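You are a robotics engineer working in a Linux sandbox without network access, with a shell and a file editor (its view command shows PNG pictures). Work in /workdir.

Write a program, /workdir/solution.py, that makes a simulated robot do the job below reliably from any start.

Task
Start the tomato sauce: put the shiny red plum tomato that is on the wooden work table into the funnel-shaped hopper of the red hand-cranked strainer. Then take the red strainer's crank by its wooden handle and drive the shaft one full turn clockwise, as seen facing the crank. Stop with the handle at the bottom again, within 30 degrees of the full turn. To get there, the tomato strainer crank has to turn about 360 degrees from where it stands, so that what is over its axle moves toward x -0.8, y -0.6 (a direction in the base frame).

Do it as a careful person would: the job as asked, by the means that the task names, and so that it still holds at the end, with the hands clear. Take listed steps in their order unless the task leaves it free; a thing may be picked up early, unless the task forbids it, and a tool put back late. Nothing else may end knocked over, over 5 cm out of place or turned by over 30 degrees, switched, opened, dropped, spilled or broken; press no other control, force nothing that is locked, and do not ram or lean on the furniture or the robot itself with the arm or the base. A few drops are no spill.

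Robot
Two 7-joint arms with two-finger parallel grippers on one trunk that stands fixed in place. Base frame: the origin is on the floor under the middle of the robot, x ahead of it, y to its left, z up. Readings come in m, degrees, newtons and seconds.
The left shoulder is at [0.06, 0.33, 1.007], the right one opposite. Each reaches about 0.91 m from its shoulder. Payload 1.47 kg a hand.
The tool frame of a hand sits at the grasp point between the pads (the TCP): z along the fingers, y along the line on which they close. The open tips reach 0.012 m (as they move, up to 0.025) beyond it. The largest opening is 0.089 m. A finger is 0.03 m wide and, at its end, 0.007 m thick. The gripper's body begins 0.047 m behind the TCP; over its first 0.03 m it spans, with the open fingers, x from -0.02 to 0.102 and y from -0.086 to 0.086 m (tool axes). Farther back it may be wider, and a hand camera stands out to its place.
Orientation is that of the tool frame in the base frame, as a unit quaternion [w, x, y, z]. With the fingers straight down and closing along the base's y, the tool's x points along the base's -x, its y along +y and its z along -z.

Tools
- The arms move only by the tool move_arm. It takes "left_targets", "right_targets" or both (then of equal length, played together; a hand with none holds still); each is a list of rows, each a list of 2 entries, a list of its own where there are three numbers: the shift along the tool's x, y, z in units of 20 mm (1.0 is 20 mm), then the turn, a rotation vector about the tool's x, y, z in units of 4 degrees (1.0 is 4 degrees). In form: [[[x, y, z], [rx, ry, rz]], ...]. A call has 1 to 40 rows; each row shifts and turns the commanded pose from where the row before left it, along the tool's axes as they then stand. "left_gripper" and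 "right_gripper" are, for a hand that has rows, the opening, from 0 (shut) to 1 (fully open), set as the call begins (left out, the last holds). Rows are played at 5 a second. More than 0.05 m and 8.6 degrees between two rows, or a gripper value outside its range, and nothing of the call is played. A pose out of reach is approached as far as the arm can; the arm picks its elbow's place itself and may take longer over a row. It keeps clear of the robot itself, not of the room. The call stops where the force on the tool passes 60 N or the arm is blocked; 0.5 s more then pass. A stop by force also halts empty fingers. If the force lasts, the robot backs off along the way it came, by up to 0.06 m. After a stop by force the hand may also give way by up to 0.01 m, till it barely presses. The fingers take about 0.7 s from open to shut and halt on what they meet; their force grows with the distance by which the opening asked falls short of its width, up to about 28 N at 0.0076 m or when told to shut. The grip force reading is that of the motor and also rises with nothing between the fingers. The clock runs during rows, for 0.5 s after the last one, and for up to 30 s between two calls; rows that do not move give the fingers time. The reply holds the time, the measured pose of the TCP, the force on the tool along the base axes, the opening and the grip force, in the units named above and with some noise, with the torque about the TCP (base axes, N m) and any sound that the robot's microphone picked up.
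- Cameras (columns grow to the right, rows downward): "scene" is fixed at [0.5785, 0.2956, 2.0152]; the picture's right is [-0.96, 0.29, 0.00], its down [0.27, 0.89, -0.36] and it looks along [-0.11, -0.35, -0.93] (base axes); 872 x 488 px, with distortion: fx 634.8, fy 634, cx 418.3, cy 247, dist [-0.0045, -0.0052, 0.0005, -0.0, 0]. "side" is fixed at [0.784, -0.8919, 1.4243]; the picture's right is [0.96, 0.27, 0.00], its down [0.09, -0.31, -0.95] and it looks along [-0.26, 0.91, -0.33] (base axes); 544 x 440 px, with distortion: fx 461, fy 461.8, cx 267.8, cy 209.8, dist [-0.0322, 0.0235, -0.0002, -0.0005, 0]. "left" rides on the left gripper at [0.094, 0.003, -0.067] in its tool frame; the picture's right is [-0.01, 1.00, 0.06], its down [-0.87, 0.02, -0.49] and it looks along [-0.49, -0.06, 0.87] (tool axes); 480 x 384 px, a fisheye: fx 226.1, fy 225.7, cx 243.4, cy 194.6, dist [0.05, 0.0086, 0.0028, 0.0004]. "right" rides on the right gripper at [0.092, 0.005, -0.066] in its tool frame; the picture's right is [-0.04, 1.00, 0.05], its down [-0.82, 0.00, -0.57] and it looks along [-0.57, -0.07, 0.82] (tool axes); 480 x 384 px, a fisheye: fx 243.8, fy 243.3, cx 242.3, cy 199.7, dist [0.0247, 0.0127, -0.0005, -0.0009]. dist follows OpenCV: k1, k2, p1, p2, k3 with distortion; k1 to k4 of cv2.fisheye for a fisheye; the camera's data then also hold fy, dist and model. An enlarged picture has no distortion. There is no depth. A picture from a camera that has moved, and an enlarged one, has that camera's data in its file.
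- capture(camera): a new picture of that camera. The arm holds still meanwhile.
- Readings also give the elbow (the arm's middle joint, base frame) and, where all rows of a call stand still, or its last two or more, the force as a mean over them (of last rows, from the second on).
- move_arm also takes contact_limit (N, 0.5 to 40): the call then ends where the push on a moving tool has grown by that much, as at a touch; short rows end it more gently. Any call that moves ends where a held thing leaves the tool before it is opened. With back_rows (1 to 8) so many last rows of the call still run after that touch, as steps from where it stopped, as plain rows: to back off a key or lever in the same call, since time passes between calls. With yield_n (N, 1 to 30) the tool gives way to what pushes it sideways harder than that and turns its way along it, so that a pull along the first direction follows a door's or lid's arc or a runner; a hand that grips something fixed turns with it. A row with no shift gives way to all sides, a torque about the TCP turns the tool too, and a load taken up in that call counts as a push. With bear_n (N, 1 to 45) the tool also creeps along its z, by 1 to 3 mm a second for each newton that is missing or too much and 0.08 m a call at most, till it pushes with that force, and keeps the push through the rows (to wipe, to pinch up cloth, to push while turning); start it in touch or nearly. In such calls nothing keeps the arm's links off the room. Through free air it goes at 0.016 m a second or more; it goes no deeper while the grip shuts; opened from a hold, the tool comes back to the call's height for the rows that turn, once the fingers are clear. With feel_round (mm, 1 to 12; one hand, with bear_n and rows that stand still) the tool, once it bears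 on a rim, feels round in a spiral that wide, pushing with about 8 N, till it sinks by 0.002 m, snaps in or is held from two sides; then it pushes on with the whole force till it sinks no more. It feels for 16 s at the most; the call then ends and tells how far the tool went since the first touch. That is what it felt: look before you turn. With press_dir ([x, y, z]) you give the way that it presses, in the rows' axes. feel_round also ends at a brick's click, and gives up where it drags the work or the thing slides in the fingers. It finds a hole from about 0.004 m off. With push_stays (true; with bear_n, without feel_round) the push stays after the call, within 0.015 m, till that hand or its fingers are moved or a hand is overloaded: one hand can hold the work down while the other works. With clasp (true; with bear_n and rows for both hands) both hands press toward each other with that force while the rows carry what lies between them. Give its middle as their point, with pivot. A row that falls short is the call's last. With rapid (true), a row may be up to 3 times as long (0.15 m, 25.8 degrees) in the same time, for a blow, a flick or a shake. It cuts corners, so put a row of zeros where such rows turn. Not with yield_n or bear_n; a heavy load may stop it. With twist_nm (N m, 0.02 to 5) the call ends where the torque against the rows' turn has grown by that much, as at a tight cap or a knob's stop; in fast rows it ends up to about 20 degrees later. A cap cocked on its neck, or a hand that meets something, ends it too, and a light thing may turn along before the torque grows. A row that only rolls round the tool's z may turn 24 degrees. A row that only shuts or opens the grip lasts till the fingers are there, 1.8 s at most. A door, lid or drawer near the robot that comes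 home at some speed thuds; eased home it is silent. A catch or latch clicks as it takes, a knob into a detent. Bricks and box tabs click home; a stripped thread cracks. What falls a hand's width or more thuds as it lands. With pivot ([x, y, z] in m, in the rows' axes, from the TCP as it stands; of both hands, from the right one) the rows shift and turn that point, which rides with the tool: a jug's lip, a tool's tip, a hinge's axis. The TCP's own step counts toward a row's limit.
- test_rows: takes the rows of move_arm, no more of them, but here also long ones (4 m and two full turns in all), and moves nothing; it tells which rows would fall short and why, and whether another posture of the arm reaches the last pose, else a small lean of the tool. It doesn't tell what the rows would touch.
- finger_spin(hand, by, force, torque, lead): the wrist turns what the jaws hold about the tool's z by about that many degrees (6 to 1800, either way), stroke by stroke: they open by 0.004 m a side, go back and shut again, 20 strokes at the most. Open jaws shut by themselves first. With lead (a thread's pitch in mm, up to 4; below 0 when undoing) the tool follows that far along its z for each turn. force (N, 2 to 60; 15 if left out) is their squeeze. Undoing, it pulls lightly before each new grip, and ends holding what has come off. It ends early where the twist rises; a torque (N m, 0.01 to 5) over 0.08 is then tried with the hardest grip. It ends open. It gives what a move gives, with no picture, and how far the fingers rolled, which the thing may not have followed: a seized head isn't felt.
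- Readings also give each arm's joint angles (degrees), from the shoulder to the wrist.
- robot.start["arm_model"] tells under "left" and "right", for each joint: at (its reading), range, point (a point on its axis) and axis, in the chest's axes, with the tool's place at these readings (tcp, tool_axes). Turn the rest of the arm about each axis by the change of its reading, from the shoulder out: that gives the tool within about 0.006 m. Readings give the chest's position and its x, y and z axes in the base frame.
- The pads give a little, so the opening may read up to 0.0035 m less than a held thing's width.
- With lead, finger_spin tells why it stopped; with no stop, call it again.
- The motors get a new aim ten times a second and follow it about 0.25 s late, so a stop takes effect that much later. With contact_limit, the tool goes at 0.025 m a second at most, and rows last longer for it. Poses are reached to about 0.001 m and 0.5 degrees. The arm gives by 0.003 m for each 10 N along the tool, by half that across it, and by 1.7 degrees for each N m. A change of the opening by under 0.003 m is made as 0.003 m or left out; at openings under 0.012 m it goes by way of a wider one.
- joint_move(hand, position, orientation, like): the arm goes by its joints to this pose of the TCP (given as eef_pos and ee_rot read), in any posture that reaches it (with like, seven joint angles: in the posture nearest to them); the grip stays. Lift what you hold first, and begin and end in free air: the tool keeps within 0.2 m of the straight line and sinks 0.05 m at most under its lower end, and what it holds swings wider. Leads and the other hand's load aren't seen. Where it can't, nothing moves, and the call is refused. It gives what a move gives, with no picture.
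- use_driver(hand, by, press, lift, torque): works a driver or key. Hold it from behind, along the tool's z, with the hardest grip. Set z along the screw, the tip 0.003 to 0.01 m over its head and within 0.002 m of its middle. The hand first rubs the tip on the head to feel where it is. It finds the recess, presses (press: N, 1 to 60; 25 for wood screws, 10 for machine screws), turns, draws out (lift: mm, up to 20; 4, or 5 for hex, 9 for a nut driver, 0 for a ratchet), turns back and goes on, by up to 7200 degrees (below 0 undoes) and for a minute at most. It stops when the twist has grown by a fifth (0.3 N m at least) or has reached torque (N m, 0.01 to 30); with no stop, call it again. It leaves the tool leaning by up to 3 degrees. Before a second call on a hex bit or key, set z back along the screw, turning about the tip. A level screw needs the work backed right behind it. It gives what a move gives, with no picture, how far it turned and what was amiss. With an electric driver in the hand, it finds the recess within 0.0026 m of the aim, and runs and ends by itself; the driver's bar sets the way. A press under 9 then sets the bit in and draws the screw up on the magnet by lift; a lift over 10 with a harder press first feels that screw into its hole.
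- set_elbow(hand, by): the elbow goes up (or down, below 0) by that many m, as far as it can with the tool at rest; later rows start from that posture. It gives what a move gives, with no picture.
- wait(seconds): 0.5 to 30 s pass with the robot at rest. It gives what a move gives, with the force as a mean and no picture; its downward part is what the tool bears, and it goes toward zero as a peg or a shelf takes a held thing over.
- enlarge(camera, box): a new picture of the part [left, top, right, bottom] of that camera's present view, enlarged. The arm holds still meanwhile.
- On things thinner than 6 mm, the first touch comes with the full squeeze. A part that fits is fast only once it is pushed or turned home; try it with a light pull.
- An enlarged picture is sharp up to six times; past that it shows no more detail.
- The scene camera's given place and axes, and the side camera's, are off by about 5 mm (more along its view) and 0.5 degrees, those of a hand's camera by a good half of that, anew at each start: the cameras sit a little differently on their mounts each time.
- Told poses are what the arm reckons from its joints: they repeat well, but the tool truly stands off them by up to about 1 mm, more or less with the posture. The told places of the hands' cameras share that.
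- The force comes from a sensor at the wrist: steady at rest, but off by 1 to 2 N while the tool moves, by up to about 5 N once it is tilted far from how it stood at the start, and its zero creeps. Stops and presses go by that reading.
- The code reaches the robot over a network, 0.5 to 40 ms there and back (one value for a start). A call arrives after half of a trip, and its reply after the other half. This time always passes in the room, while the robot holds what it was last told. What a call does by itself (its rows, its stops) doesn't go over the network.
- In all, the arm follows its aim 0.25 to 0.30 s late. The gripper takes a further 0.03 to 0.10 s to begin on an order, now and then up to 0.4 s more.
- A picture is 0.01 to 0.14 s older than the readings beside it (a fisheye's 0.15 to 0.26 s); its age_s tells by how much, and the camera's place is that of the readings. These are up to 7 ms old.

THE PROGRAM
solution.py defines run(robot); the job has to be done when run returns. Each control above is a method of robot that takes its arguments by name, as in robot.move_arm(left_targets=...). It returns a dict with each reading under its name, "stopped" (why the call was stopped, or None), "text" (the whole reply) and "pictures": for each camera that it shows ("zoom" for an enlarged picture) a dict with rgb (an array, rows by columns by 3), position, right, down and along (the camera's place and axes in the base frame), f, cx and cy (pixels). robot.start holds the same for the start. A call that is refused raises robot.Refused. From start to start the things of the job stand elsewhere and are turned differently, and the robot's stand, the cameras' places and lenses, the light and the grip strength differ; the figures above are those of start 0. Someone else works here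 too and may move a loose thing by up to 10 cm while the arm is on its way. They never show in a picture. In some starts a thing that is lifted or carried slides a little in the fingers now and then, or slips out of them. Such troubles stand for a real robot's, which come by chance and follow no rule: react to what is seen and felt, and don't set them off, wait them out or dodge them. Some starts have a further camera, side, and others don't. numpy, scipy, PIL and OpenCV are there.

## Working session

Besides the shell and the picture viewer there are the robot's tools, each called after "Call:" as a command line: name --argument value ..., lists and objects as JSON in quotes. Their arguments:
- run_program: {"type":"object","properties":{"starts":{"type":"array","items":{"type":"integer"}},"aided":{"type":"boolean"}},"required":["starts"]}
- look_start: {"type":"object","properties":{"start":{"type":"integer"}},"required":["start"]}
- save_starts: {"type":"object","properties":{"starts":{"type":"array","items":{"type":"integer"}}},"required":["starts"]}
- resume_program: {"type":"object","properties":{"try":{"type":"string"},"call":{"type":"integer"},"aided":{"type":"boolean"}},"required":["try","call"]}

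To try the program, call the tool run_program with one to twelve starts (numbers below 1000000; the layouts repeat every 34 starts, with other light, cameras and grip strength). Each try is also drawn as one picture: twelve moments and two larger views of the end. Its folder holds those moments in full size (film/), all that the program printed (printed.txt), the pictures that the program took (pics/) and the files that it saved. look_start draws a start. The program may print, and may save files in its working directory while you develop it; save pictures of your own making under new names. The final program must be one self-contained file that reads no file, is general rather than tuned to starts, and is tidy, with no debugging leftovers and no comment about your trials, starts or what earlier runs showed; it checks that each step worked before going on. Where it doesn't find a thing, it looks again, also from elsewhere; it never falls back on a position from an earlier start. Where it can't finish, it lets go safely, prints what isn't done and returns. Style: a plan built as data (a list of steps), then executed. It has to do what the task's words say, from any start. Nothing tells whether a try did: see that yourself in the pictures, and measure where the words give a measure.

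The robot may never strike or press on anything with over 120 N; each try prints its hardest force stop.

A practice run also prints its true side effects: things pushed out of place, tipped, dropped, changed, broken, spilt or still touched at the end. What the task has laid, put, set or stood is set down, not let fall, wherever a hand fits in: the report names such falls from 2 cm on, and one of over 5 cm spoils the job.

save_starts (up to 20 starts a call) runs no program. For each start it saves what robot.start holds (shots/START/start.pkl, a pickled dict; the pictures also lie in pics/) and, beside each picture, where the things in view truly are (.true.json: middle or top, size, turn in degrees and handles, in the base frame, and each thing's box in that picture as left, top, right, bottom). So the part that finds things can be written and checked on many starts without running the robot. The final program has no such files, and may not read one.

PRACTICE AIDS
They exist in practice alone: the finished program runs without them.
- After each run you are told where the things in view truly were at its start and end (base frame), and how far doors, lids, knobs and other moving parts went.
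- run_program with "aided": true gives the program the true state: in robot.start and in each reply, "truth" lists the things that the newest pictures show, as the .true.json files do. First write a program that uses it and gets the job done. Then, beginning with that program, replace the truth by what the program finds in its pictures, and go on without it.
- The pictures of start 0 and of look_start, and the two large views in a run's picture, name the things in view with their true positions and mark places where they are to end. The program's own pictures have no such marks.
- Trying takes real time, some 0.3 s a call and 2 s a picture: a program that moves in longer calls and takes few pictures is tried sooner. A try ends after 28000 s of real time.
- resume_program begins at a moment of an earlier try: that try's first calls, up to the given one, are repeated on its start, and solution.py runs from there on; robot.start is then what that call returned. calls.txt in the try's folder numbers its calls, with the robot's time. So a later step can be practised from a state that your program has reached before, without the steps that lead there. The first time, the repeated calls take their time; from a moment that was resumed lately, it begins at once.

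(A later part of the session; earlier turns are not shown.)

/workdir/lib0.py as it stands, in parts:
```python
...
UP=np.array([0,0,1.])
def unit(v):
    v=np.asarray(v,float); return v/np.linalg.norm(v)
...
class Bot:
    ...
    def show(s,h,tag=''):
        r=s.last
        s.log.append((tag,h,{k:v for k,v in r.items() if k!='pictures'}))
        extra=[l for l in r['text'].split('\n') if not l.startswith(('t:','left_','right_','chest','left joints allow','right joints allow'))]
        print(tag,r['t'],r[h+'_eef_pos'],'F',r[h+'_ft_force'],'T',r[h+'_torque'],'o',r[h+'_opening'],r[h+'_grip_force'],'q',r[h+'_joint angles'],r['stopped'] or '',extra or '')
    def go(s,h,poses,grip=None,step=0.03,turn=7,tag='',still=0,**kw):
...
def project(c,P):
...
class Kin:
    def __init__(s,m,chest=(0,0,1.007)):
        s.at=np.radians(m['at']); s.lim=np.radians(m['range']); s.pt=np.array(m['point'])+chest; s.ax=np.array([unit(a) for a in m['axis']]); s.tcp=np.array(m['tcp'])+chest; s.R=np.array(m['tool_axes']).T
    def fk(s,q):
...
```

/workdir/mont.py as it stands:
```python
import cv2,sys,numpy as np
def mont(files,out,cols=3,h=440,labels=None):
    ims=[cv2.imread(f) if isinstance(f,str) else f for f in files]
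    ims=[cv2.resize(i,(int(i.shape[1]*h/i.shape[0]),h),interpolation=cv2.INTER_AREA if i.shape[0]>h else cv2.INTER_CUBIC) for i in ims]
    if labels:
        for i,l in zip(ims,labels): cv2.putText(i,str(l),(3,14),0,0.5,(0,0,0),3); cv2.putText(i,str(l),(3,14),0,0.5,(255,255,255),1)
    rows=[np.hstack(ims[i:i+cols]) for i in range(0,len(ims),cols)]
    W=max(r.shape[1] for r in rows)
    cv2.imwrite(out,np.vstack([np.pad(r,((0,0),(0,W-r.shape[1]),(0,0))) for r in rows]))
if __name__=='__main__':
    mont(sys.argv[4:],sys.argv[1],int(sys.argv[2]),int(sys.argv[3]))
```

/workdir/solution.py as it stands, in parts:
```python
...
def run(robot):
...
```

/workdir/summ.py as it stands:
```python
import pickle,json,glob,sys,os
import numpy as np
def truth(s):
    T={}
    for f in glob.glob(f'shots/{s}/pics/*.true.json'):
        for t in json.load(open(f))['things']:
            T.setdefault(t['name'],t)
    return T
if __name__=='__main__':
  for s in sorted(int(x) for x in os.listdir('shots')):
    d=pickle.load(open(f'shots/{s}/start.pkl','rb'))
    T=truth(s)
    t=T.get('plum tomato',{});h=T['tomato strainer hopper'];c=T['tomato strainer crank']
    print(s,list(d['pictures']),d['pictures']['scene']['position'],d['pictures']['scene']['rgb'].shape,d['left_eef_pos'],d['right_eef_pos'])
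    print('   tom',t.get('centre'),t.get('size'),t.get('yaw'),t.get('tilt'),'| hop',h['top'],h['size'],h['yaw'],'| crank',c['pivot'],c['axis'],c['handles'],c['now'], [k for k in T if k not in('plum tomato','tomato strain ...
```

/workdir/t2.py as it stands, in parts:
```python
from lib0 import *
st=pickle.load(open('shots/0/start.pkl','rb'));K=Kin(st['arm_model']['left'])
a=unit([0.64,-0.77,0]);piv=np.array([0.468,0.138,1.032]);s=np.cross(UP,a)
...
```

View /workdir/pics/a.png

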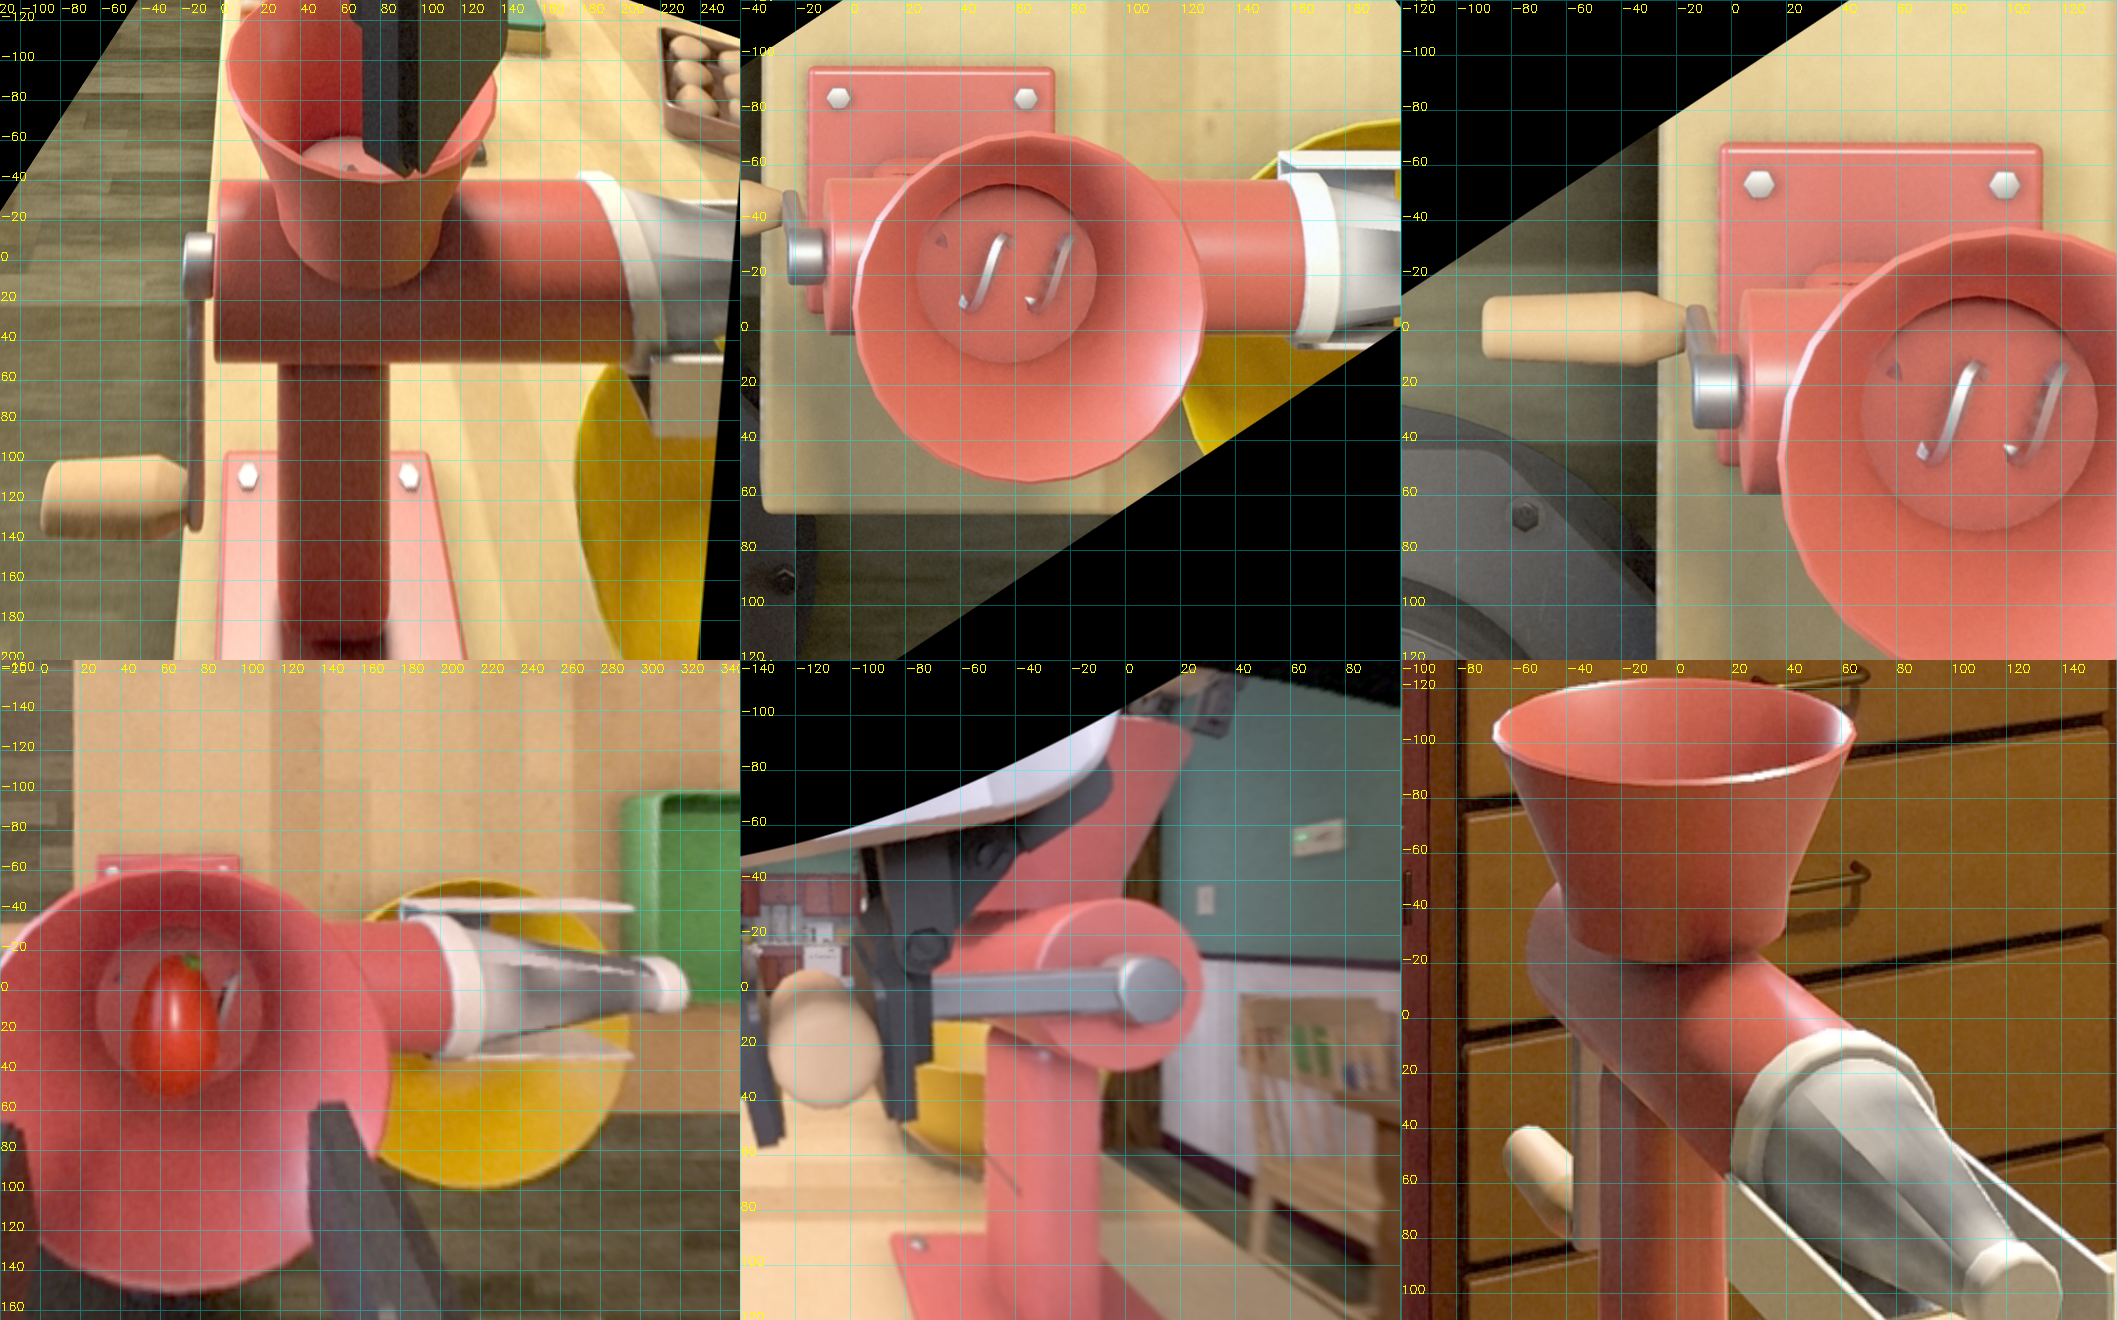

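```bash
cd /workdir && ls && python mont.py pics/a.png 6 260 shots/{5,7,12,16,30,27}/pics/000_{left,right,side}.png
```

```text
lib0.py
mont.py
pics
runs
shots
solution.py
start0
summ.py
t1.py
t2.py
t3.py
```

View /workdir/pics/a.png

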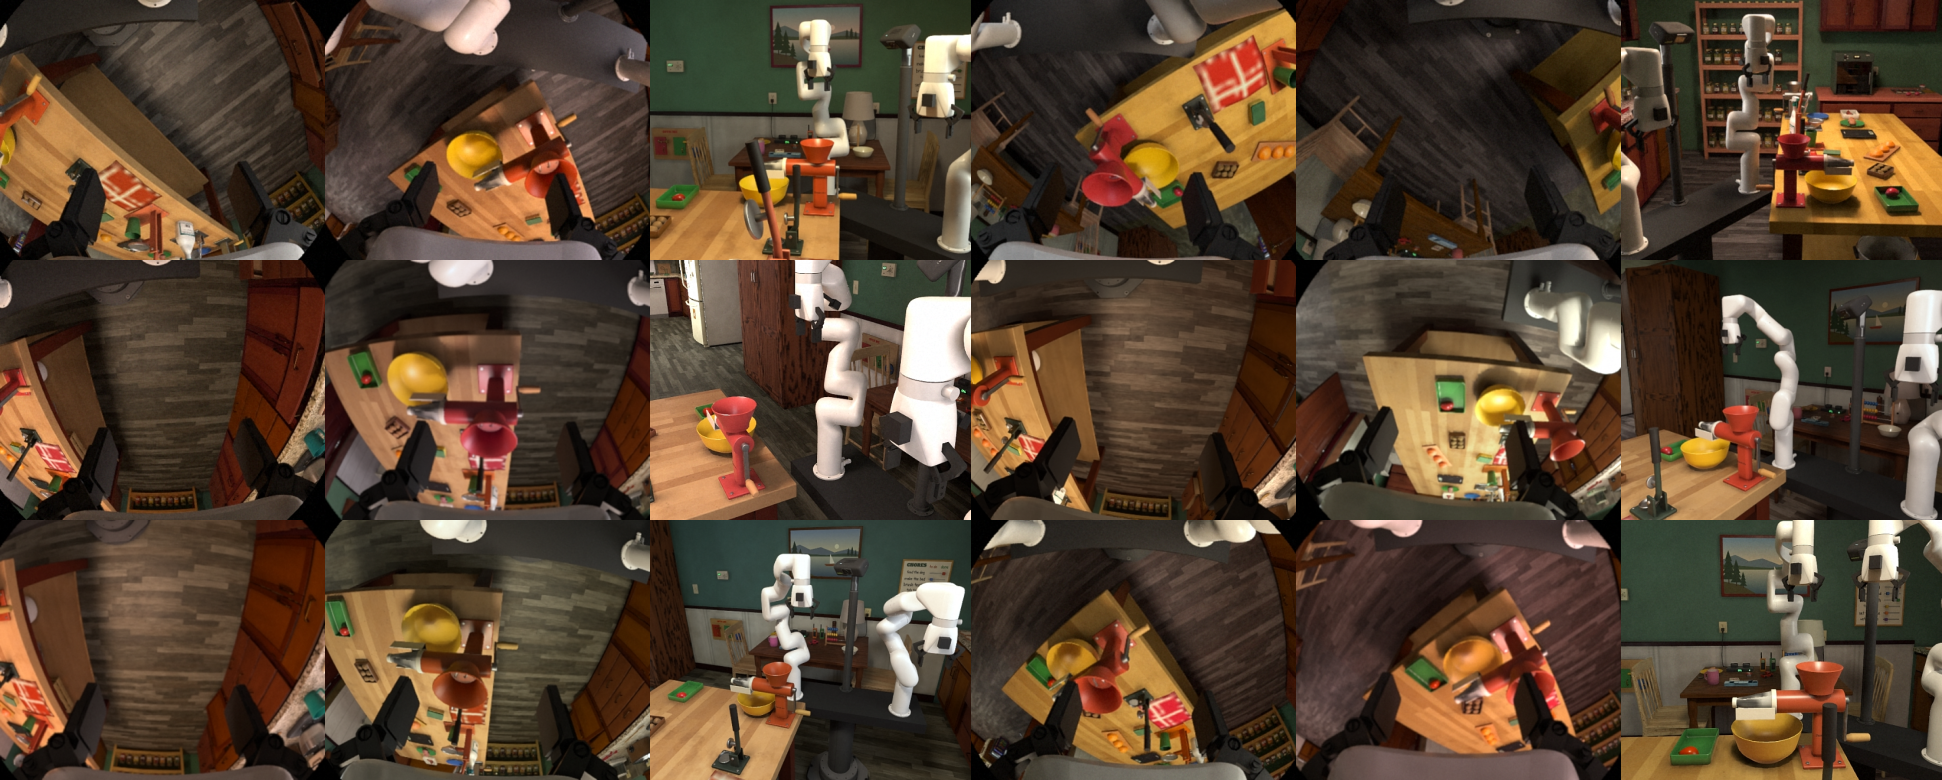

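Call:
save_starts --starts '[40,41,42,43,44,45,46,47,48,49,50,51,52,53,54,55,56,57,58,59]'

```text
shots/40: start.pkl, pics/000_scene.true.json, pics/000_right.true.json, pics/000_left.true.json, pics/000_side.true.json
shots/41: start.pkl, pics/000_scene.true.json, pics/000_right.true.json, pics/000_left.true.json, pics/000_side.true.json
shots/42: start.pkl, pics/000_scene.true.json, pics/000_right.true.json, pics/000_left.true.json, pics/000_side.true.json
shots/43: start.pkl, pics/000_scene.true.json, pics/000_right.true.json, pics/000_left.true.json, pics/000_side.true.json
shots/44: start.pkl, pics/000_scene.true.json, pics/000_right.true.json, pics/000_left.true.json, pics/000_side.true.json
shots/45: start.pkl, pics/000_scene.true.json, pics/000_right.true.json, pics/000_left.true.json, pics/000_side.true.json
shots/46: start.pkl, pics/000_scene.true.json, pics/000_right.true.json, pics/000_left.true.json, pics/000_side.true.json
shots/47: start.pkl, pics/000_scene.true.json, pics/000_right.true.json, pics/000_left.true.json, pics/000_side.true.json
shots/48: start.pkl, pics/000_scene.true.json, pics/000_right.true.json, pics/000_left.true.json, pics/000_side.true.json
shots/49: start.pkl, pics/000_scene.true.json, pics/000_right.true.json, pics/000_left.true.json, pics/000_side.true.json
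shots/50: start.pkl, pics/000_scene.true.json, pics/000_right.true.json, pics/000_left.true.json, pics/000_side.true.json
shots/51: start.pkl, pics/000_scene.true.json, pics/000_right.true.json, pics/000_left.true.json, pics/000_side.true.json
shots/52: start.pkl, pics/000_scene.true.json, pics/000_right.true.json, pics/000_left.true.json, pics/000_side.true.json
shots/53: start.pkl, pics/000_scene.true.json, pics/000_right.true.json, pics/000_left.true.json, pics/000_side.true.json
shots/54: start.pkl, pics/000_scene.true.json, pics/000_right.true.json, pics/000_left.true.json, pics/000_side.true.json
shots/55: start.pkl, pics/000_scene.true.json, pics/000_right.true.json, pics/000_left.true.json, pics/000_side.true.json
shots/56: start.pkl, pics/000_scene.true.json, pics/000_right.true.json, pics/000_left.true.json, pics/000_side.true.json
shots/57: start.pkl, pics/000_scene.true.json, pics/000_right.true.json, pics/000_left.true.json, pics/000_side.true.json
shots/58: start.pkl, pics/000_scene.true.json, pics/000_right.true.json, pics/000_left.true.json, pics/000_side.true.json
shots/59: start.pkl, pics/000_scene.true.json, pics/000_right.true.json, pics/000_left.true.json, pics/000_side.true.json
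```

Call:
save_starts --starts '[60,61,62,63,64,65,66,67,70,73,75,80,82,84,89,90,97,98,100,109]'

```text
shots/60: start.pkl, pics/000_scene.true.json, pics/000_right.true.json, pics/000_left.true.json, pics/000_side.true.json
shots/61: start.pkl, pics/000_scene.true.json, pics/000_right.true.json, pics/000_left.true.json, pics/000_side.true.json
shots/62: start.pkl, pics/000_scene.true.json, pics/000_right.true.json, pics/000_left.true.json, pics/000_side.true.json
shots/63: start.pkl, pics/000_scene.true.json, pics/000_right.true.json, pics/000_left.true.json, pics/000_side.true.json
shots/64: start.pkl, pics/000_scene.true.json, pics/000_right.true.json, pics/000_left.true.json, pics/000_side.true.json
shots/65: start.pkl, pics/000_scene.true.json, pics/000_right.true.json, pics/000_left.true.json, pics/000_side.true.json
shots/66: start.pkl, pics/000_scene.true.json, pics/000_right.true.json, pics/000_left.true.json, pics/000_side.true.json
shots/67: start.pkl, pics/000_scene.true.json, pics/000_right.true.json, pics/000_left.true.json, pics/000_side.true.json
shots/70: start.pkl, pics/000_scene.true.json, pics/000_right.true.json, pics/000_left.true.json, pics/000_side.true.json
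shots/73: start.pkl, pics/000_scene.true.json, pics/000_right.true.json, pics/000_left.true.json, pics/000_side.true.json
shots/75: start.pkl, pics/000_scene.true.json, pics/000_right.true.json, pics/000_left.true.json, pics/000_side.true.json
shots/80: start.pkl, pics/000_scene.true.json, pics/000_right.true.json, pics/000_left.true.json, pics/000_side.true.json
shots/82: start.pkl, pics/000_scene.true.json, pics/000_right.true.json, pics/000_left.true.json, pics/000_side.true.json
shots/84: start.pkl, pics/000_scene.true.json, pics/000_right.true.json, pics/000_left.true.json, pics/000_side.true.json
shots/89: start.pkl, pics/000_scene.true.json, pics/000_right.true.json, pics/000_left.true.json, pics/000_side.true.json
shots/90: start.pkl, pics/000_scene.true.json, pics/000_right.true.json, pics/000_left.true.json, pics/000_side.true.json
shots/97: start.pkl, pics/000_scene.true.json, pics/000_right.true.json, pics/000_left.true.json, pics/000_side.true.json
shots/98: start.pkl, pics/000_scene.true.json, pics/000_right.true.json, pics/000_left.true.json, pics/000_side.true.json
shots/100: start.pkl, pics/000_scene.true.json, pics/000_right.true.json, pics/000_left.true.json, pics/000_side.true.json
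shots/109: start.pkl, pics/000_scene.true.json, pics/000_right.true.json, pics/000_left.true.json, pics/000_side.true.json
```

```bash
cd /workdir && python summ.py | awk 'NR%2==1' | grep -vc side; python summ.py | grep -A1 -E '^(41|58|75|109) '; cat > t4.py <<'E'
from lib0 import *
from summ import truth
import os
from mont import mont
D={}
for st in sorted(int(x) for x in os.listdir('shots')):
    d=pickle.load(open(f'shots/{st}/start.pkl','rb'));T=truth(st)
    c=T['tomato strainer crank'];a=unit(c['axis']);piv=np.array(c['pivot']);s=np.cross(UP,a);tom=np.array(T['plum tomato']['centre'])
    pts={'hop':[piv+.07*a+.1*UP+.05*v for v in (a,-a,s,-s)]+[piv+.16*a],'tom':[tom+.01*a,tom-.012*a],'table':[tom+.13*s-.02*UP,piv+.3*a+.18*s-.175*UP],'handle':[np.array(c['handles'][0])],'tray':[tom-.06*s-.02*UP],'collar':[piv+.197*a+.03*UP]}
    for cam,p in d['pictures'].items():
        im=cv2.blur(p['rgb'],(3,3))
        for k,P in pts.items():
            for u in project(p,np.array(P)).round().astype(int):
                if 0<=u[0]<im.shape[1] and 0<=u[1]<im.shape[0]: D.setdefault((cam=='scene',k),[]).append(im[u[1],u[0]])
col={'hop':(0,0,255),'tom':(255,0,255),'table':(0,200,200),'handle':(255,128,0),'tray':(0,180,0),'collar':(90,90,90)}
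ims=[]
for sc in (True,False):
    o=np.full((600,800,3),255,np.uint8)
    for g in np.arange(-1,3,.5):
        cv2.line(o,(int(200+g*200),0),(int(200+g*200),600),(220,220,220));cv2.line(o,(0,int(400-g*200)),(800,int(400-g*200)),(220,220,220))
        cv2.putText(o,str(g),(int(200+g*200),595),0,.4,0);cv2.putText(o,str(g),(0,int(400-g*200)),0,.4,0)
    for k in col:
        L=np.log(np.array(D[sc,k],float)+12)
        for u,v in zip(L[:,0]-L[:,1],L[:,1]-L[:,2]): cv2.circle(o,(int(200+u*200),int(400-v*200)),2,col[k],-1)
    ims.append(o)
mont(ims,'pics/a.png',2,600)
E
python t4.py
```

```text
0
41 ['scene', 'right', 'left', 'side'] [0.7276 0.1113 2.1355] (488, 872, 3) [0.2536, 0.1952, 1.3347] [0.3271, -0.3302, 1.2297]
   tom [0.76, 0.487, 0.892] [0.04, 0.058, 0.04] -47.0 17 | hop [0.459, 0.186, 1.078] [0.08, 0.08] 128.0 | crank [0.404, 0.143, 1.044] [0.79, 0.62, 0.0] [[0.361, 0.109, 0.929]] 0.0 ['nutcracker lever']
--
58 ['scene', 'right', 'left', 'side'] [ 0.9111 -0.2143  2.1659] (488, 872, 3) [0.2899, 0.1352, 1.3186] [0.2998, -0.1132, 1.3183]
   tom [1.291, 0.046, 0.877] [0.043, 0.062, 0.043] -92.0 17 | hop [0.683, 0.056, 1.061] [0.08, 0.08] 89.0 | crank [0.613, 0.057, 1.027] [1.0, -0.02, 0.0] [[0.558, 0.058, 0.912]] 0.0 []
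--
75 ['scene', 'right', 'left', 'side'] [0.1236 0.3096 2.1842] (488, 872, 3) [0.1925, 0.5921, 1.3354] [0.3272, -0.33, 1.2296]
   tom [0.76, 0.487, 0.892] [0.04, 0.058, 0.04] -47.0 17 | hop [0.459, 0.186, 1.078] [0.08, 0.08] 128.0 | crank [0.404, 0.143, 1.044] [0.79, 0.62, 0.0] [[0.361, 0.109, 0.929]] 0.0 ['citrus press lever', 'nutcracker lever', 'spray bottle trigger']
--
109 ['scene', 'right', 'left', 'side'] [0.1201 0.4641 2.1632] (488, 872, 3) [0.1923, 0.5924, 1.3354] [0.3269, -0.3301, 1.2295]
   tom [0.76, 0.487, 0.892] [0.04, 0.058, 0.04] -47.0 17 | hop [0.459, 0.186, 1.078] [0.08, 0.08] 128.0 | crank [0.404, 0.143, 1.044] [0.79, 0.62, 0.0] [[0.361, 0.109, 0.929]] 0.0 ['citrus press lever', 'nutcracker lever', 'spray bottle trigger']
```

View /workdir/pics/a.png

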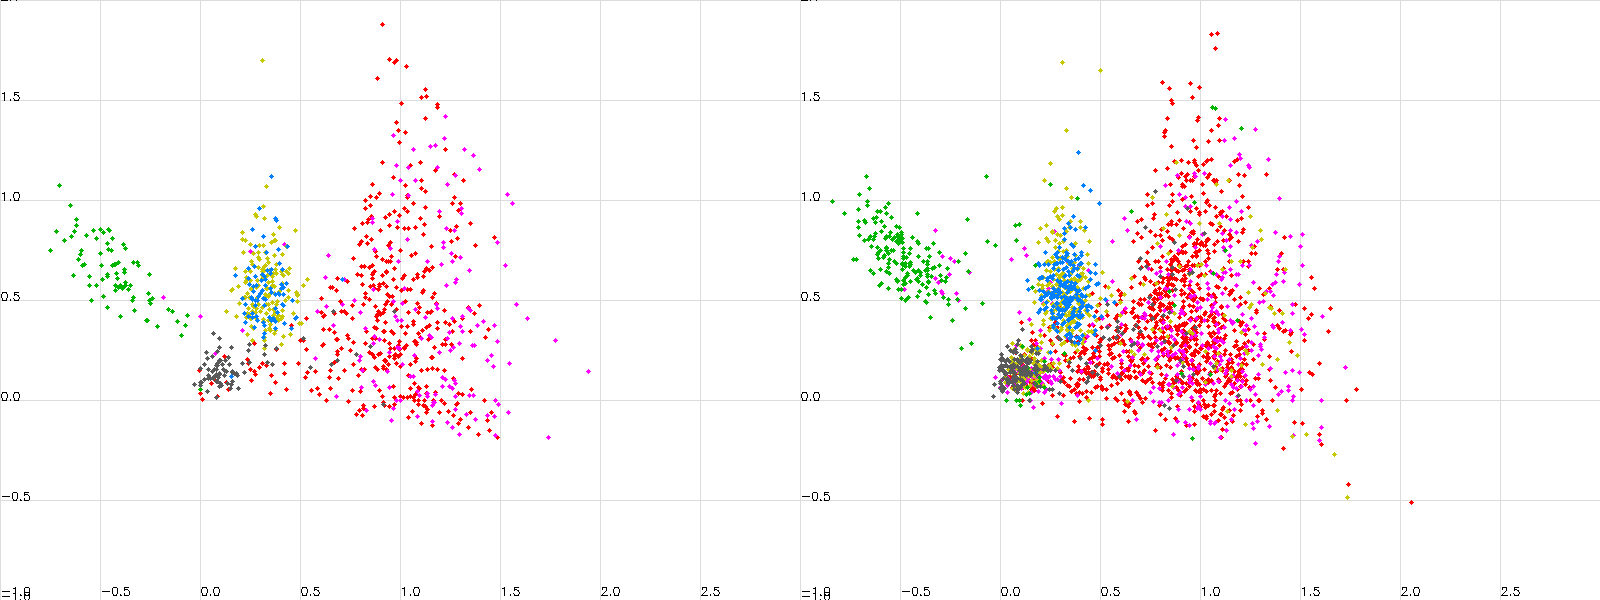

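```bash
mkdir -p /workdir/src && cd /workdir && cat > src/p1.py <<'E'
"""Put the plum tomato into the strainer's hopper, then turn its crank once, clockwise.

Lengths are in metres and angles in radians unless a name says otherwise.
The job is the list PLAN at the end of this file; run() executes it.
"""
import itertools

import cv2
import numpy as np
from scipy import ndimage
from scipy.optimize import least_squares
from scipy.spatial.transform import Rotation

HANDS = ("left", "right")
EX, EY, UP = np.eye(3)
DEG = np.pi / 180
WIDEST = 0.0888


class Failed(Exception):
    """A step could not be done; the message says why."""


# ---------------------------------------------------------------- geometry

def norm(v):
    return np.linalg.norm(v, axis=-1)


def unit(v):
    return v / norm(v)[..., None]


def turn(axis, angle):
    """Rotation matrices about one unit axis, for any array of angles."""
    k = np.cross(np.eye(3), axis)
    angle = np.asarray(angle, float)[..., None, None]
    return np.eye(3) + np.sin(angle) * k + (1 - np.cos(angle)) * (k @ k)


def to_rotvec(rot):
    return Rotation.from_matrix(rot.reshape(-1, 3, 3)).as_rotvec().reshape(rot.shape[:-1])


def from_rotvec(vec):
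    return Rotation.from_rotvec(vec.reshape(-1, 3)).as_matrix().reshape(vec.shape + (3,))


def inverse(rot):
    return np.swapaxes(rot, -1, -2)


def apply(rot, vec):
    return (rot @ vec[..., None])[..., 0]


def heading(angle):
    angle = np.asarray(angle, float)
    return np.stack([np.cos(angle), np.sin(angle), 0 * angle], -1)


def grid(*values):
    return np.array(list(itertools.product(*values)), float)


def rings(axis, *sections, centre=(0, 0, 0), count=24):
    """Points on circles about a coordinate axis; each section is (place along it, radius)."""
    circle = np.roll(heading(np.arange(count) * 2 * np.pi / count), axis + 1, -1)
    return np.vstack([radius * circle + at * np.eye(3)[axis] for at, radius in sections]) + centre


def outline(corners, eye, spacing=0.005):
    """Points in order along the silhouette of a convex body, as seen from eye."""
    sight = corners - eye
    along = unit(unit(sight).mean(0))
    side = unit(np.cross(along, np.eye(3)[np.argmin(np.abs(along))]))
    flat = sight @ np.column_stack([side, np.cross(along, side)]) / (sight @ along)[:, None]
    loop = corners[cv2.convexHull(np.float32(1000 * flat), returnPoints=False).ravel()]
    loop = np.vstack([loop, loop[:1]])
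    way = np.r_[0, np.cumsum(norm(np.diff(loop, axis=0)))]
    at = np.arange(0, way[-1], spacing)
    return np.column_stack([np.interp(at, way, loop[:, i]) for i in range(3)])


# ---------------------------------------------------------------- the robot's shape

def hand_parts(opening):
    """The gripper as convex point sets in the tool frame; the camera comes last."""
    half = opening / 2
    tip = np.sqrt(0.055 ** 2 - (half - 0.007) ** 2) - 0.030
    link = np.linspace([half + 0.018, tip - 0.042], [0.056 + 0.7 * half, tip - 0.078], 6)
    link = np.vstack([link, [[0.05, -0.092], [0.045, -0.05]]])
    finger = [grid([-0.015, 0, 0.015], [half, half + 0.007], tip - np.linspace(0, 0.04, 4)),
              grid([-0.008, 0.008], [half + 0.007, half + 0.014], tip - np.linspace(0.008, 0.04, 3)),
              grid([-0.014, 0.014], [half + 0.002, half + 0.02], [tip - 0.07, tip - 0.043]),
              np.array([[x, y, z] for x in (-0.007, 0.007) for y, z in link])]
    palm = np.linspace(grid([-0.022, 0.029], np.linspace(-0.048, 0.048, 4), [-0.049]),
                       grid([-0.038, 0.038], np.linspace(-0.040, 0.040, 4), [-0.16]), 4)
    return finger + [part * [1, -1, 1] for part in finger] + [
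        palm.reshape(-1, 3),
        grid([-0.058, -0.03], [-0.017, 0.017], [-0.123, -0.103, -0.083]),
        np.vstack([grid([0.076, 0.108], [-0.014, 0.018], [-0.1, -0.067]), [[0.045, 0, -0.125]]])]


class Arm:
    """Kinematics of one arm; every method takes batches of joint angles."""

    def __init__(self, start, hand):
        model = start["arm_model"][hand]
        chest, axes = np.array(start["chest position"]), np.array(start["chest axes"])
        self.home = np.radians(model["at"])
        self.low, self.high = np.radians(model["range"]).T
        self.points = chest + np.array(model["point"]) @ axes
        self.axes = unit(np.array(model["axis"]) @ axes)
        self.tcp = chest + np.array(model["tcp"]) @ axes
        self.tool = from_rotvec(to_rotvec((np.array(model["tool_axes"]) @ axes).T))
        self.shoulder, _, upper, elbow, wrist, _, flange = self.points
        fore = wrist + self.axes[4] * ((elbow - wrist) @ self.axes[4])
        out2, out4, out6 = self.axes[[1, 3, 5]]
        back = -self.tool[:, 2]
        rods = [(1, self.shoulder + 0.07 * out2, (self.shoulder + upper) / 2, 0.055, 3),
                (2, (self.shoulder + upper) / 2, upper * 0.6 + elbow * 0.4, 0.052, 3),
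                (3, elbow, elbow - 0.065 * out4, 0.055, 2),
                (3, fore * 0.85 + wrist * 0.15 - 0.05 * out4, (fore + wrist) / 2, 0.052, 3),
                (4, fore * 0.35 + wrist * 0.65 + 0.015 * out6, wrist + 0.06 * out6, 0.048, 4),
                (5, wrist, flange + 0.097 * back, 0.048, 3),
                (5, flange + 0.025 * back, flange + 0.06 * back, 0.046, 2)]
        self.balls = [(link, np.linspace(a, b, n)) for link, a, b, _, n in rods]
        self.radii = np.concatenate([[radius] * n for *_, radius, n in rods])

    def links(self, q):
        rot, shift, frames = np.eye(3), np.zeros(3), []
        for i in range(7):
            step = turn(self.axes[i], q[..., i] - self.home[i])
            shift = shift + apply(rot, self.points[i] - step @ self.points[i])
            rot = rot @ step
            frames.append((rot, shift))
        return frames

    def pose(self, q):
        rot, shift = self.links(q)[-1]
        return rot @ self.tcp + shift, rot @ self.tool

    def body(self, q):
        """Centres of the balls that cover the links."""
        frames = self.links(q)
        return np.concatenate([balls @ inverse(frames[i][0]) + frames[i][1][..., None, :]
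                               for i, balls in self.balls], -2)

    def solve(self, q, pos, rot, rounds=40):
        """Reach poses with the least joint motion; gives the angles and whether they get there."""
        for _ in range(rounds):
            frames = self.links(q)
            axes = np.stack([r @ a for (r, _), a in zip(frames, self.axes)], -2)
            points = np.stack([r @ p + s for (r, s), p in zip(frames, self.points)], -2)
            tcp = frames[-1][0] @ self.tcp + frames[-1][1]
            twist = to_rotvec(rot @ inverse(frames[-1][0] @ self.tool))
            error = np.concatenate([pos - tcp, 0.3 * twist], -1)
            rows = np.concatenate([np.cross(axes, tcp[..., None, :] - points), 0.3 * axes], -1)
            step = (rows @ np.linalg.solve(inverse(rows) @ rows + 1e-4 * np.eye(6), error[..., None]))[..., 0]
            step /= np.maximum(1, np.abs(step).max(-1, keepdims=True) / 0.3)
            q = np.clip(q + step, self.low, self.high)
        return q, norm(error) < 0.002

    def follow(self, q, pos, rot):
        """Joint angles along paths (step on the axis before the last of pos), and which are kept to."""
        track, kept = [], True
        for i in range(pos.shape[-2]):
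            q, there = self.solve(q, pos[..., i, :], rot[..., i, :, :], 4)
            track.append(q)
            kept = kept & there
        return np.stack(track, -2), kept

    def slack(self, q):
        """The least angle left to a joint's end, to a folded elbow or to a stretched one."""
        ends = np.minimum(q - self.low, self.high - q).min(-1)
        return np.minimum(ends, np.minimum(q[..., 3] - 28 * DEG, 174 * DEG - q[..., 3]))


def read_pose(reply, hand):
    w, x, y, z = reply[hand + "_ee_rot"]
    return np.array(reply[hand + "_eef_pos"], float), Rotation.from_quat([x, y, z, w]).as_matrix()


def read_joints(reply, hand):
    return np.radians(reply[hand + "_joint angles"])


E
cat > src/p2.py <<'E'
# ---------------------------------------------------------------- pictures

class View:
    """One picture with its camera model, its colour maps and the part that the robot hides.

    mounts holds, for each camera, a small correction of its told place and axes.
    """

    def __init__(self, data, camera, mounts, arms, readings):
        self.camera, self.mounts = camera, mounts
        self.told_eye = np.array(data["position"], float)
        self.told_axes = np.column_stack([data["right"], data["down"], data["along"]])
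        self.focal = np.array([data["f"], data.get("fy", data["f"])])
        self.middle = np.array([data["cx"], data["cy"]])
        self.fisheye = data.get("model") == "fisheye"
        self.dist = np.array(data.get("dist", np.zeros(5)), float)
        self.rgb = cv2.GaussianBlur(np.float32(data["rgb"]), (0, 0), 0.7)
        self.shape = self.rgb.shape[:2]
        r, g, b = np.moveaxis(np.log(self.rgb + 12), -1, 0)
        self.yellow = g - b
        self.red = r - g - 0.5 * np.clip(self.yellow, 0, 0.6)
        plain = (self.rgb[..., 1] > 60) & (np.abs(self.red - 0.05) < 0.3)
        if plain.mean() > 0.05:
            self.red -= np.median(self.red[plain])
        self.free = self.unhidden(arms, readings)

    def unhidden(self, arms, readings):
        bodies = []
        for hand, arm in arms.items():
            pos, rot = read_pose(readings, hand)
            parts = hand_parts(readings[hand + "_opening"])
            bodies += [pos + part @ rot.T for part in (parts[:-2] if hand == self.camera else parts)]
            ball = unit(grid(*[[-1, -0.4, 0.4, 1]] * 3))
            for centre, radius in zip(arm.body(read_joints(readings, hand)), arm.radii):
                if norm(centre - self.eye) > 1.5 * radius:
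                    bodies.append(centre + (radius + 0.008) * ball)
        free = ~self.cover(bodies, 2)
        if self.fisheye:
            rows, columns = np.indices(self.shape)
            free &= np.hypot(columns - self.middle[0], rows - self.middle[1]) < 0.55 * self.shape[1]
        return free

    def frame(self, mount=None):
        mount = self.mounts[self.camera] if mount is None else mount
        return self.told_eye + self.told_axes @ mount[:3], self.told_axes @ from_rotvec(mount[3:])

    @property
    def eye(self):
        return self.frame()[0]

    def bend(self, angle):
        """Distance from the picture's middle, in focal lengths, of a ray at this angle."""
        k = self.dist
        if self.fisheye:
            return angle * np.polyval([k[3], k[2], k[1], k[0], 1], np.minimum(angle, 1.4) ** 2)
        slope = np.tan(np.minimum(angle, 1.4))
        return slope * np.polyval([k[4], k[1], k[0], 1], np.minimum(slope, 1.3) ** 2)

    def project(self, points, mount=None):
        eye, axes = self.frame(mount)
        local = (points - eye) @ axes
        off = norm(local[..., :2]) + 1e-9
        scale = self.bend(np.arctan2(off, local[..., 2])) / off
        return self.middle + self.focal * local[..., :2] * scale[..., None]

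    def rays(self, pixels):
        flat = (pixels - self.middle) / self.focal
        off = norm(flat)[..., None] + 1e-9
        angles = np.linspace(0, 1.39, 500)
        angle = np.interp(off, self.bend(angles), angles)
        return np.concatenate([flat / off * np.sin(angle), np.cos(angle)], -1) @ self.frame()[1].T

    def at_height(self, pixels, height):
        rays = self.rays(pixels)
        return self.eye + rays * ((height - self.eye[2]) / np.minimum(rays[..., 2], -0.02))[..., None]

    def pixels_per_metre(self, point):
        return self.focal[0] / norm(point - self.eye)

    def cover(self, bodies, grow=0):
        """Mask of the pixels that convex bodies take up."""
        mask = np.zeros(self.shape, np.uint8)
        eye, axes = self.frame()
        for body in bodies:
            if unit(body.mean(0) - eye) @ axes[:, 2] > 0.1:
                loop = self.project(outline(body, eye, 0.003))
                cv2.fillPoly(mask, [np.int32(np.round(loop * 8))], 1, shift=3)
        return cv2.dilate(mask, np.ones((2 * grow + 1,) * 2, np.uint8)) > 0

    def sample(self, image, pixels):
        return ndimage.map_coordinates(np.asarray(image, np.float32), [pixels[..., 1], pixels[..., 0]], order=1)

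    def rim(self, loop):
        """Pixels of a silhouette and its outward normals there."""
        pixels = self.project(loop)
        normals = unit((np.roll(pixels, -1, 0) - np.roll(pixels, 1, 0))[:, ::-1] * [1, -1] + 1e-9)
        return pixels, normals * np.sign(np.sum(normals * (pixels - pixels.mean(0))))

    def edges(self, pixels, normals, span, tint=None):
        """The best edge within span along each normal, and whether there is one.

        With a colour map as tint, only edges count across which that colour ends.
        """
        steps = np.arange(-span - 3, span + 3.01, 0.5)
        lines = pixels[:, None] + steps[:, None] * normals[:, None]
        colour = np.stack([self.sample(self.rgb[..., i], lines) for i in range(3)], -1)
        strength = norm(np.roll(colour, -2, 1) - np.roll(colour, 2, 1))
        if tint is not None:
            amount = self.sample(tint, lines)
            inner, outer = np.roll(amount, 5, 1), np.roll(amount, -5, 1)
            strength *= np.clip((inner - outer - 0.08) / 0.25, 0, 1) * np.clip(inner / 0.15 - 0.5, 0, 1)
        strength *= ndimage.minimum_filter1d(self.sample(self.free, lines), 7, 1) > 0.9
        weight = np.exp(-(steps / span) ** 2) * (np.abs(steps) <= span)
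        peaks = strength >= ndimage.maximum_filter1d(strength, 3, 1)
        best = np.argmax(np.sqrt(strength) * weight * peaks, 1).clip(1, len(steps) - 2)
        before, top, after = (strength[np.arange(len(best)), best + i] for i in (-1, 0, 1))
        shift = steps[best] + 0.25 * (after - before) / np.maximum(2 * top - before - after, 1e-3)
        return pixels + shift[:, None] * normals, (top > 10) & (np.abs(shift) <= span)


# ---------------------------------------------------------------- the strainer

HOPPER_AT, HOPPER_FLOOR, HOPPER_TOP = 0.070, 0.034, 0.105
NECK_TOP, NECK_RADIUS, RIM_RADIUS = 0.047, 0.040, 0.065
CRANK_RADIUS, HANDLE_AT, HANDLE_WIDTH = 0.115, -0.060, 0.025
AXLE_HEIGHT = 0.175
RED_PARTS = [rings(2, (NECK_TOP, NECK_RADIUS), (HOPPER_TOP, RIM_RADIUS), centre=(HOPPER_AT, 0, 0)),
             rings(2, (0.030, NECK_RADIUS), (NECK_TOP, NECK_RADIUS), centre=(HOPPER_AT, 0, 0)),
             rings(0, (0, 0.031), (0.19, 0.031)),
             grid([0.03, 0.08], [-0.025, 0.025], [-0.168, -0.02]),
             grid([0, 0.115], [-0.06, 0.06], [-AXLE_HEIGHT, -0.168])]
GREY_PARTS = [rings(0, (0.188, 0.035), (0.204, 0.035), (0.315, 0.013)),
              grid([0.19, 0.31], [-0.042, 0.042], [-0.05, -0.012]),
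              rings(0, (-0.016, 0.013), (0, 0.013))]
CRANK_PARTS = [rings(0, (-0.018, 0.007), (-0.033, 0.013), (-0.088, 0.0115), centre=(0, 0, -CRANK_RADIUS)),
               grid([-0.015, -0.008], [-0.008, 0.008], [-0.122, 0])]


class Strainer:
    """The strainer's pose. Its frame has the origin at the crank's hub, x along the shaft
    into the machine and z up; a growing crank angle is clockwise as seen facing the crank,
    and at zero the handle hangs at the bottom."""

    def __init__(self, state):
        self.state = np.array(state, float)
        self.hub, (self.yaw, self.crank, self.size) = self.state[:3], self.state[3:]
        self.axes = turn(UP, self.yaw)
        self.shaft = self.axes[:, 0]
        self.table = self.hub[2] - AXLE_HEIGHT * self.size
        self.hopper = self.world(np.array([HOPPER_AT, 0, HOPPER_FLOOR]))

    def world(self, local, crank=0.0):
        return self.hub + self.size * apply(self.axes @ turn(EX, crank), local)

    def local(self, points, crank=0.0):
        return (points - self.hub) @ (self.axes @ turn(EX, crank)) / self.size

    def handle(self, crank):
        return self.world(np.array([HANDLE_AT, 0, -CRANK_RADIUS]), crank)

    def turned(self, crank):
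        return Strainer(np.r_[self.hub, self.yaw, crank, self.size])

    def bodies(self):
        return ([self.world(part) for part in RED_PARTS + GREY_PARTS]
                + [self.world(part, self.crank) for part in CRANK_PARTS])

    def match(self, view, tolerance):
        """Pair the visible silhouette with edges in a picture.

        Rows hold: point in the part's frame (3), on the crank, edge pixel (2), normal (2), found.
        """
        bodies, eye = self.bodies(), view.eye
        masks = [view.cover([body]) for body in bodies]
        reds, fixed = len(RED_PARTS), len(RED_PARTS + GREY_PARTS)
        span = max(2.0, tolerance * view.pixels_per_metre(self.hub))
        rows = []
        for i in [*range(reds), *range(fixed, len(bodies))]:
            loop = outline(bodies[i], eye)
            pixels, normals = view.rim(loop)
            shown = view.sample(view.free, pixels) > 0.9
            for j, mask in enumerate(masks):
                if j != i:
                    counts = i < reds or j >= reds or norm(bodies[j].mean(0) - eye) < norm(loop - eye)
                    shown &= ~(counts & (view.sample(mask, pixels + 2 * normals) > 0))
            target, found = view.edges(pixels, normals, span, view.red if i < reds else None)
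            local = self.local(loop, self.crank * (i >= fixed))
            rows.append(np.column_stack([local, np.full(len(loop), i >= fixed), target, normals, found])[shown])
        return np.vstack(rows)


def search_strainer(views):
    """Rough poses of the strainer, best first: round red patches are tried as its hopper."""
    hopper = np.array([HOPPER_AT, 0, 0.09])
    reds = np.vstack([rings(2, (0.102, 0.055), (0.05, 0.03), centre=(HOPPER_AT, 0, 0), count=8),
                      grid([0.01, 0.13, 0.15, 0.17], [-0.015, 0.015], [0]),
                      grid([0.055], [0], [-0.06, -0.1, -0.14]), grid([0.02, 0.09], [-0.04, 0.04], [-0.17])])
    others = np.vstack([rings(2, (0.105, 0.085), centre=(HOPPER_AT, 0, 0), count=8),
                        grid([-0.08, -0.05], [0], [-CRANK_RADIUS])])
    greys = grid([0.21, 0.23, 0.25, 0.27, 0.29], [0], [0])
    maps, guesses = [], []
    for view in views:
        red = np.clip(view.red / 0.2 - 0.75, 0, 1)
        grey = (1 - red) * np.clip(3 - view.yellow / 0.15, 0, 1)
        maps.append([np.where(view.free, image, 0) for image in (red - 0.6, 0.25 - red, grey - 0.4)])
        depth = cv2.distanceTransform(np.uint8(ndimage.binary_fill_holes(red > 0.5)), cv2.DIST_L2, 5)
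        for _ in range(4):
            row, column = np.unravel_index(np.argmax(depth), depth.shape)
            radius = float(depth[row, column])
            cv2.circle(depth, (int(column), int(row)), int(1.5 * radius) + 2, 0, -1)
            places = view.at_height(np.array([column, row]), np.arange(1.0, 1.25, 0.012))
            size = radius / view.pixels_per_metre(places)
            guesses.append(places[(size > 0.03) & (size < 0.11) & (norm(places[:, :2]) < 1.2)])
    yaws = np.arange(0, 360, 6) * DEG
    poses = []
    for places in filter(len, guesses):
        score = 0
        for k, probes in enumerate((reds, others, greys)):
            points = places[:, None, None] + (probes - hopper) @ inverse(turn(UP, yaws))
            score = score + sum(v.sample(m[k], v.project(points)).sum(-1) for v, m in zip(views, maps))
        i, j = np.unravel_index(np.argmax(score), score.shape)
        poses.append((score[i, j], np.r_[places[i] - turn(UP, yaws[j]) @ hopper, yaws[j], 0, 1]))
    return [Strainer(state) for score, state in sorted(poses, key=lambda pose: -pose[0]) if score > 0]


def fit_strainer(strainer, views, tolerances):
    """Fit the strainer's pose and the cameras' mounts to the edges in all views.

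    Gives the strainer and, for each view, the count of silhouette points shown and matched.
    """
    mounts, cameras = views[0].mounts, sorted({view.camera for view in views})
    play = np.concatenate([np.array([0.003, 0.003, 0.005, 0.3 * DEG, 0.3 * DEG, 0.3 * DEG])
                           * (0.55 if camera in HANDS else 1) for camera in cameras])
    for tolerance in tolerances:
        pairs = [strainer.match(view, tolerance) for view in views]
        found = [rows[rows[:, 8] > 0] for rows in pairs]

        def misfit(x):
            model = Strainer(x[:6])
            errors = [x[6:] / play, [(model.size - 1) / 0.005], (x[:5] - strainer.state[:5]) / 0.05]
            for view, rows in zip(views, found):
                mount = x[6:].reshape(-1, 6)[cameras.index(view.camera)]
                pixels = view.project(model.world(rows[:, :3], model.crank * rows[:, 3]), mount)
                off = np.sum((pixels - rows[:, 4:6]) * rows[:, 6:8], 1)
                soft = max(0.8, 0.3 * tolerance * view.pixels_per_metre(model.hub))
                errors.append(0.4 * soft * np.sign(off) * np.sqrt(np.log1p((off / soft) ** 2)))
            return np.concatenate(errors)

        begin = np.concatenate([strainer.state] + [mounts[camera] for camera in cameras])
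        x = least_squares(misfit, begin, x_scale=0.01, max_nfev=8).x
        strainer = Strainer(x[:6])
        mounts.update(zip(cameras, x[6:].reshape(-1, 6)))
    return strainer, np.array([[len(rows), rows[:, 8].sum()] for rows in pairs])


E
cat > dev.py <<'E'
import glob,pickle,os,time,json
exec(''.join(open(f).read() for f in sorted(glob.glob('/workdir/src/p*.py'))))
from summ import truth
from mont import mont
ALL=sorted(int(x) for x in os.listdir('shots'))
def load(s,cams=('scene','left','right','side')):
    d=pickle.load(open(f'shots/{s}/start.pkl','rb'))
    arms={h:Arm(d,h) for h in HANDS};mounts={c:np.zeros(6) for c in d['pictures']}
    return d,arms,[View(d['pictures'][c],c,mounts,arms,d) for c in cams]
def true_strainer(s):
    T=truth(s%34);c=T['tomato strainer crank'];a=np.array(T['tomato strainer hopper']['top'])-c['handles'][0]
    a=unit(a*[1,1,0])+2*unit(np.array(c['axis']))
    return Strainer(np.r_[c['pivot'],np.arctan2(a[1],a[0]),0,1])
def draw(v,S,tol=0.003,size=440,half=0.2):
    c=v.project(S.world(np.array([.08,0,-.03])));h=half*v.pixels_per_metre(S.hub);k=size/2/h
    M=np.array([[k,0,size/2-k*c[0]],[0,k,size/2-k*c[1]]])
    im=v.rgb[...,::-1].copy();im[~v.free]=im[~v.free]*.6+[90,40,0]
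    o=cv2.warpAffine(np.uint8(im.clip(0,255)),M,(size,size),flags=cv2.INTER_CUBIC)
    rows=S.match(v,tol)
    for r in rows:
        u=M@np.r_[v.project(S.world(r[:3],S.crank*r[3])),1]
        cv2.circle(o,tuple(np.int32(u.round())),1,(0,255,0) if r[8] else (255,0,255),-1)
    return o
E
cat > t5.py <<'E'
from dev import *
ims=[]
for s in (0,2,7):
    t=time.time();d,arms,V=load(s);t1=time.time()
    C=search_strainer(V);t2=time.time();T=true_strainer(s)
    S,n=fit_strainer(C[0],V,(0.02,0.012,0.006,0.003))
    print(s,(C[0].state-T.state).round(3),(S.state-T.state).round(4),n.tolist(),round(t1-t,1),round(t2-t1,1),round(time.time()-t2,1))
    ims+=[draw(v,S) for v in V]
mont(ims,'pics/a.png',4,440)
E
python t5.py
```

```text
0 [0.    0.009 0.01  6.322 0.    0.   ] [ 1.7000e-03 -2.0000e-04 -3.4000e-03  6.2805e+00  3.9000e-03 -2.7000e-03] [[189.0, 181.0], [250.0, 226.0], [251.0, 238.0], [215.0, 105.0]] 0.1 0.2 0.7
2 [-0.018 -0.012  0.     6.375  0.     0.   ] [-1.5000e-03  1.2000e-03 -3.0000e-03  6.2872e+00 -1.5380e-01 -4.3000e-03] [[137.0, 101.0], [249.0, 198.0], [282.0, 259.0], [286.0, 230.0]] 0.1 0.2 0.7
7 [ 0.014 -0.011  0.01   0.067  0.     0.   ] [ 0.0014 -0.002  -0.0018  0.0088 -0.1662 -0.0075] [[187.0, 151.0], [256.0, 204.0], [145.0, 95.0], [330.0, 305.0]] 0.1 0.2 0.7
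```

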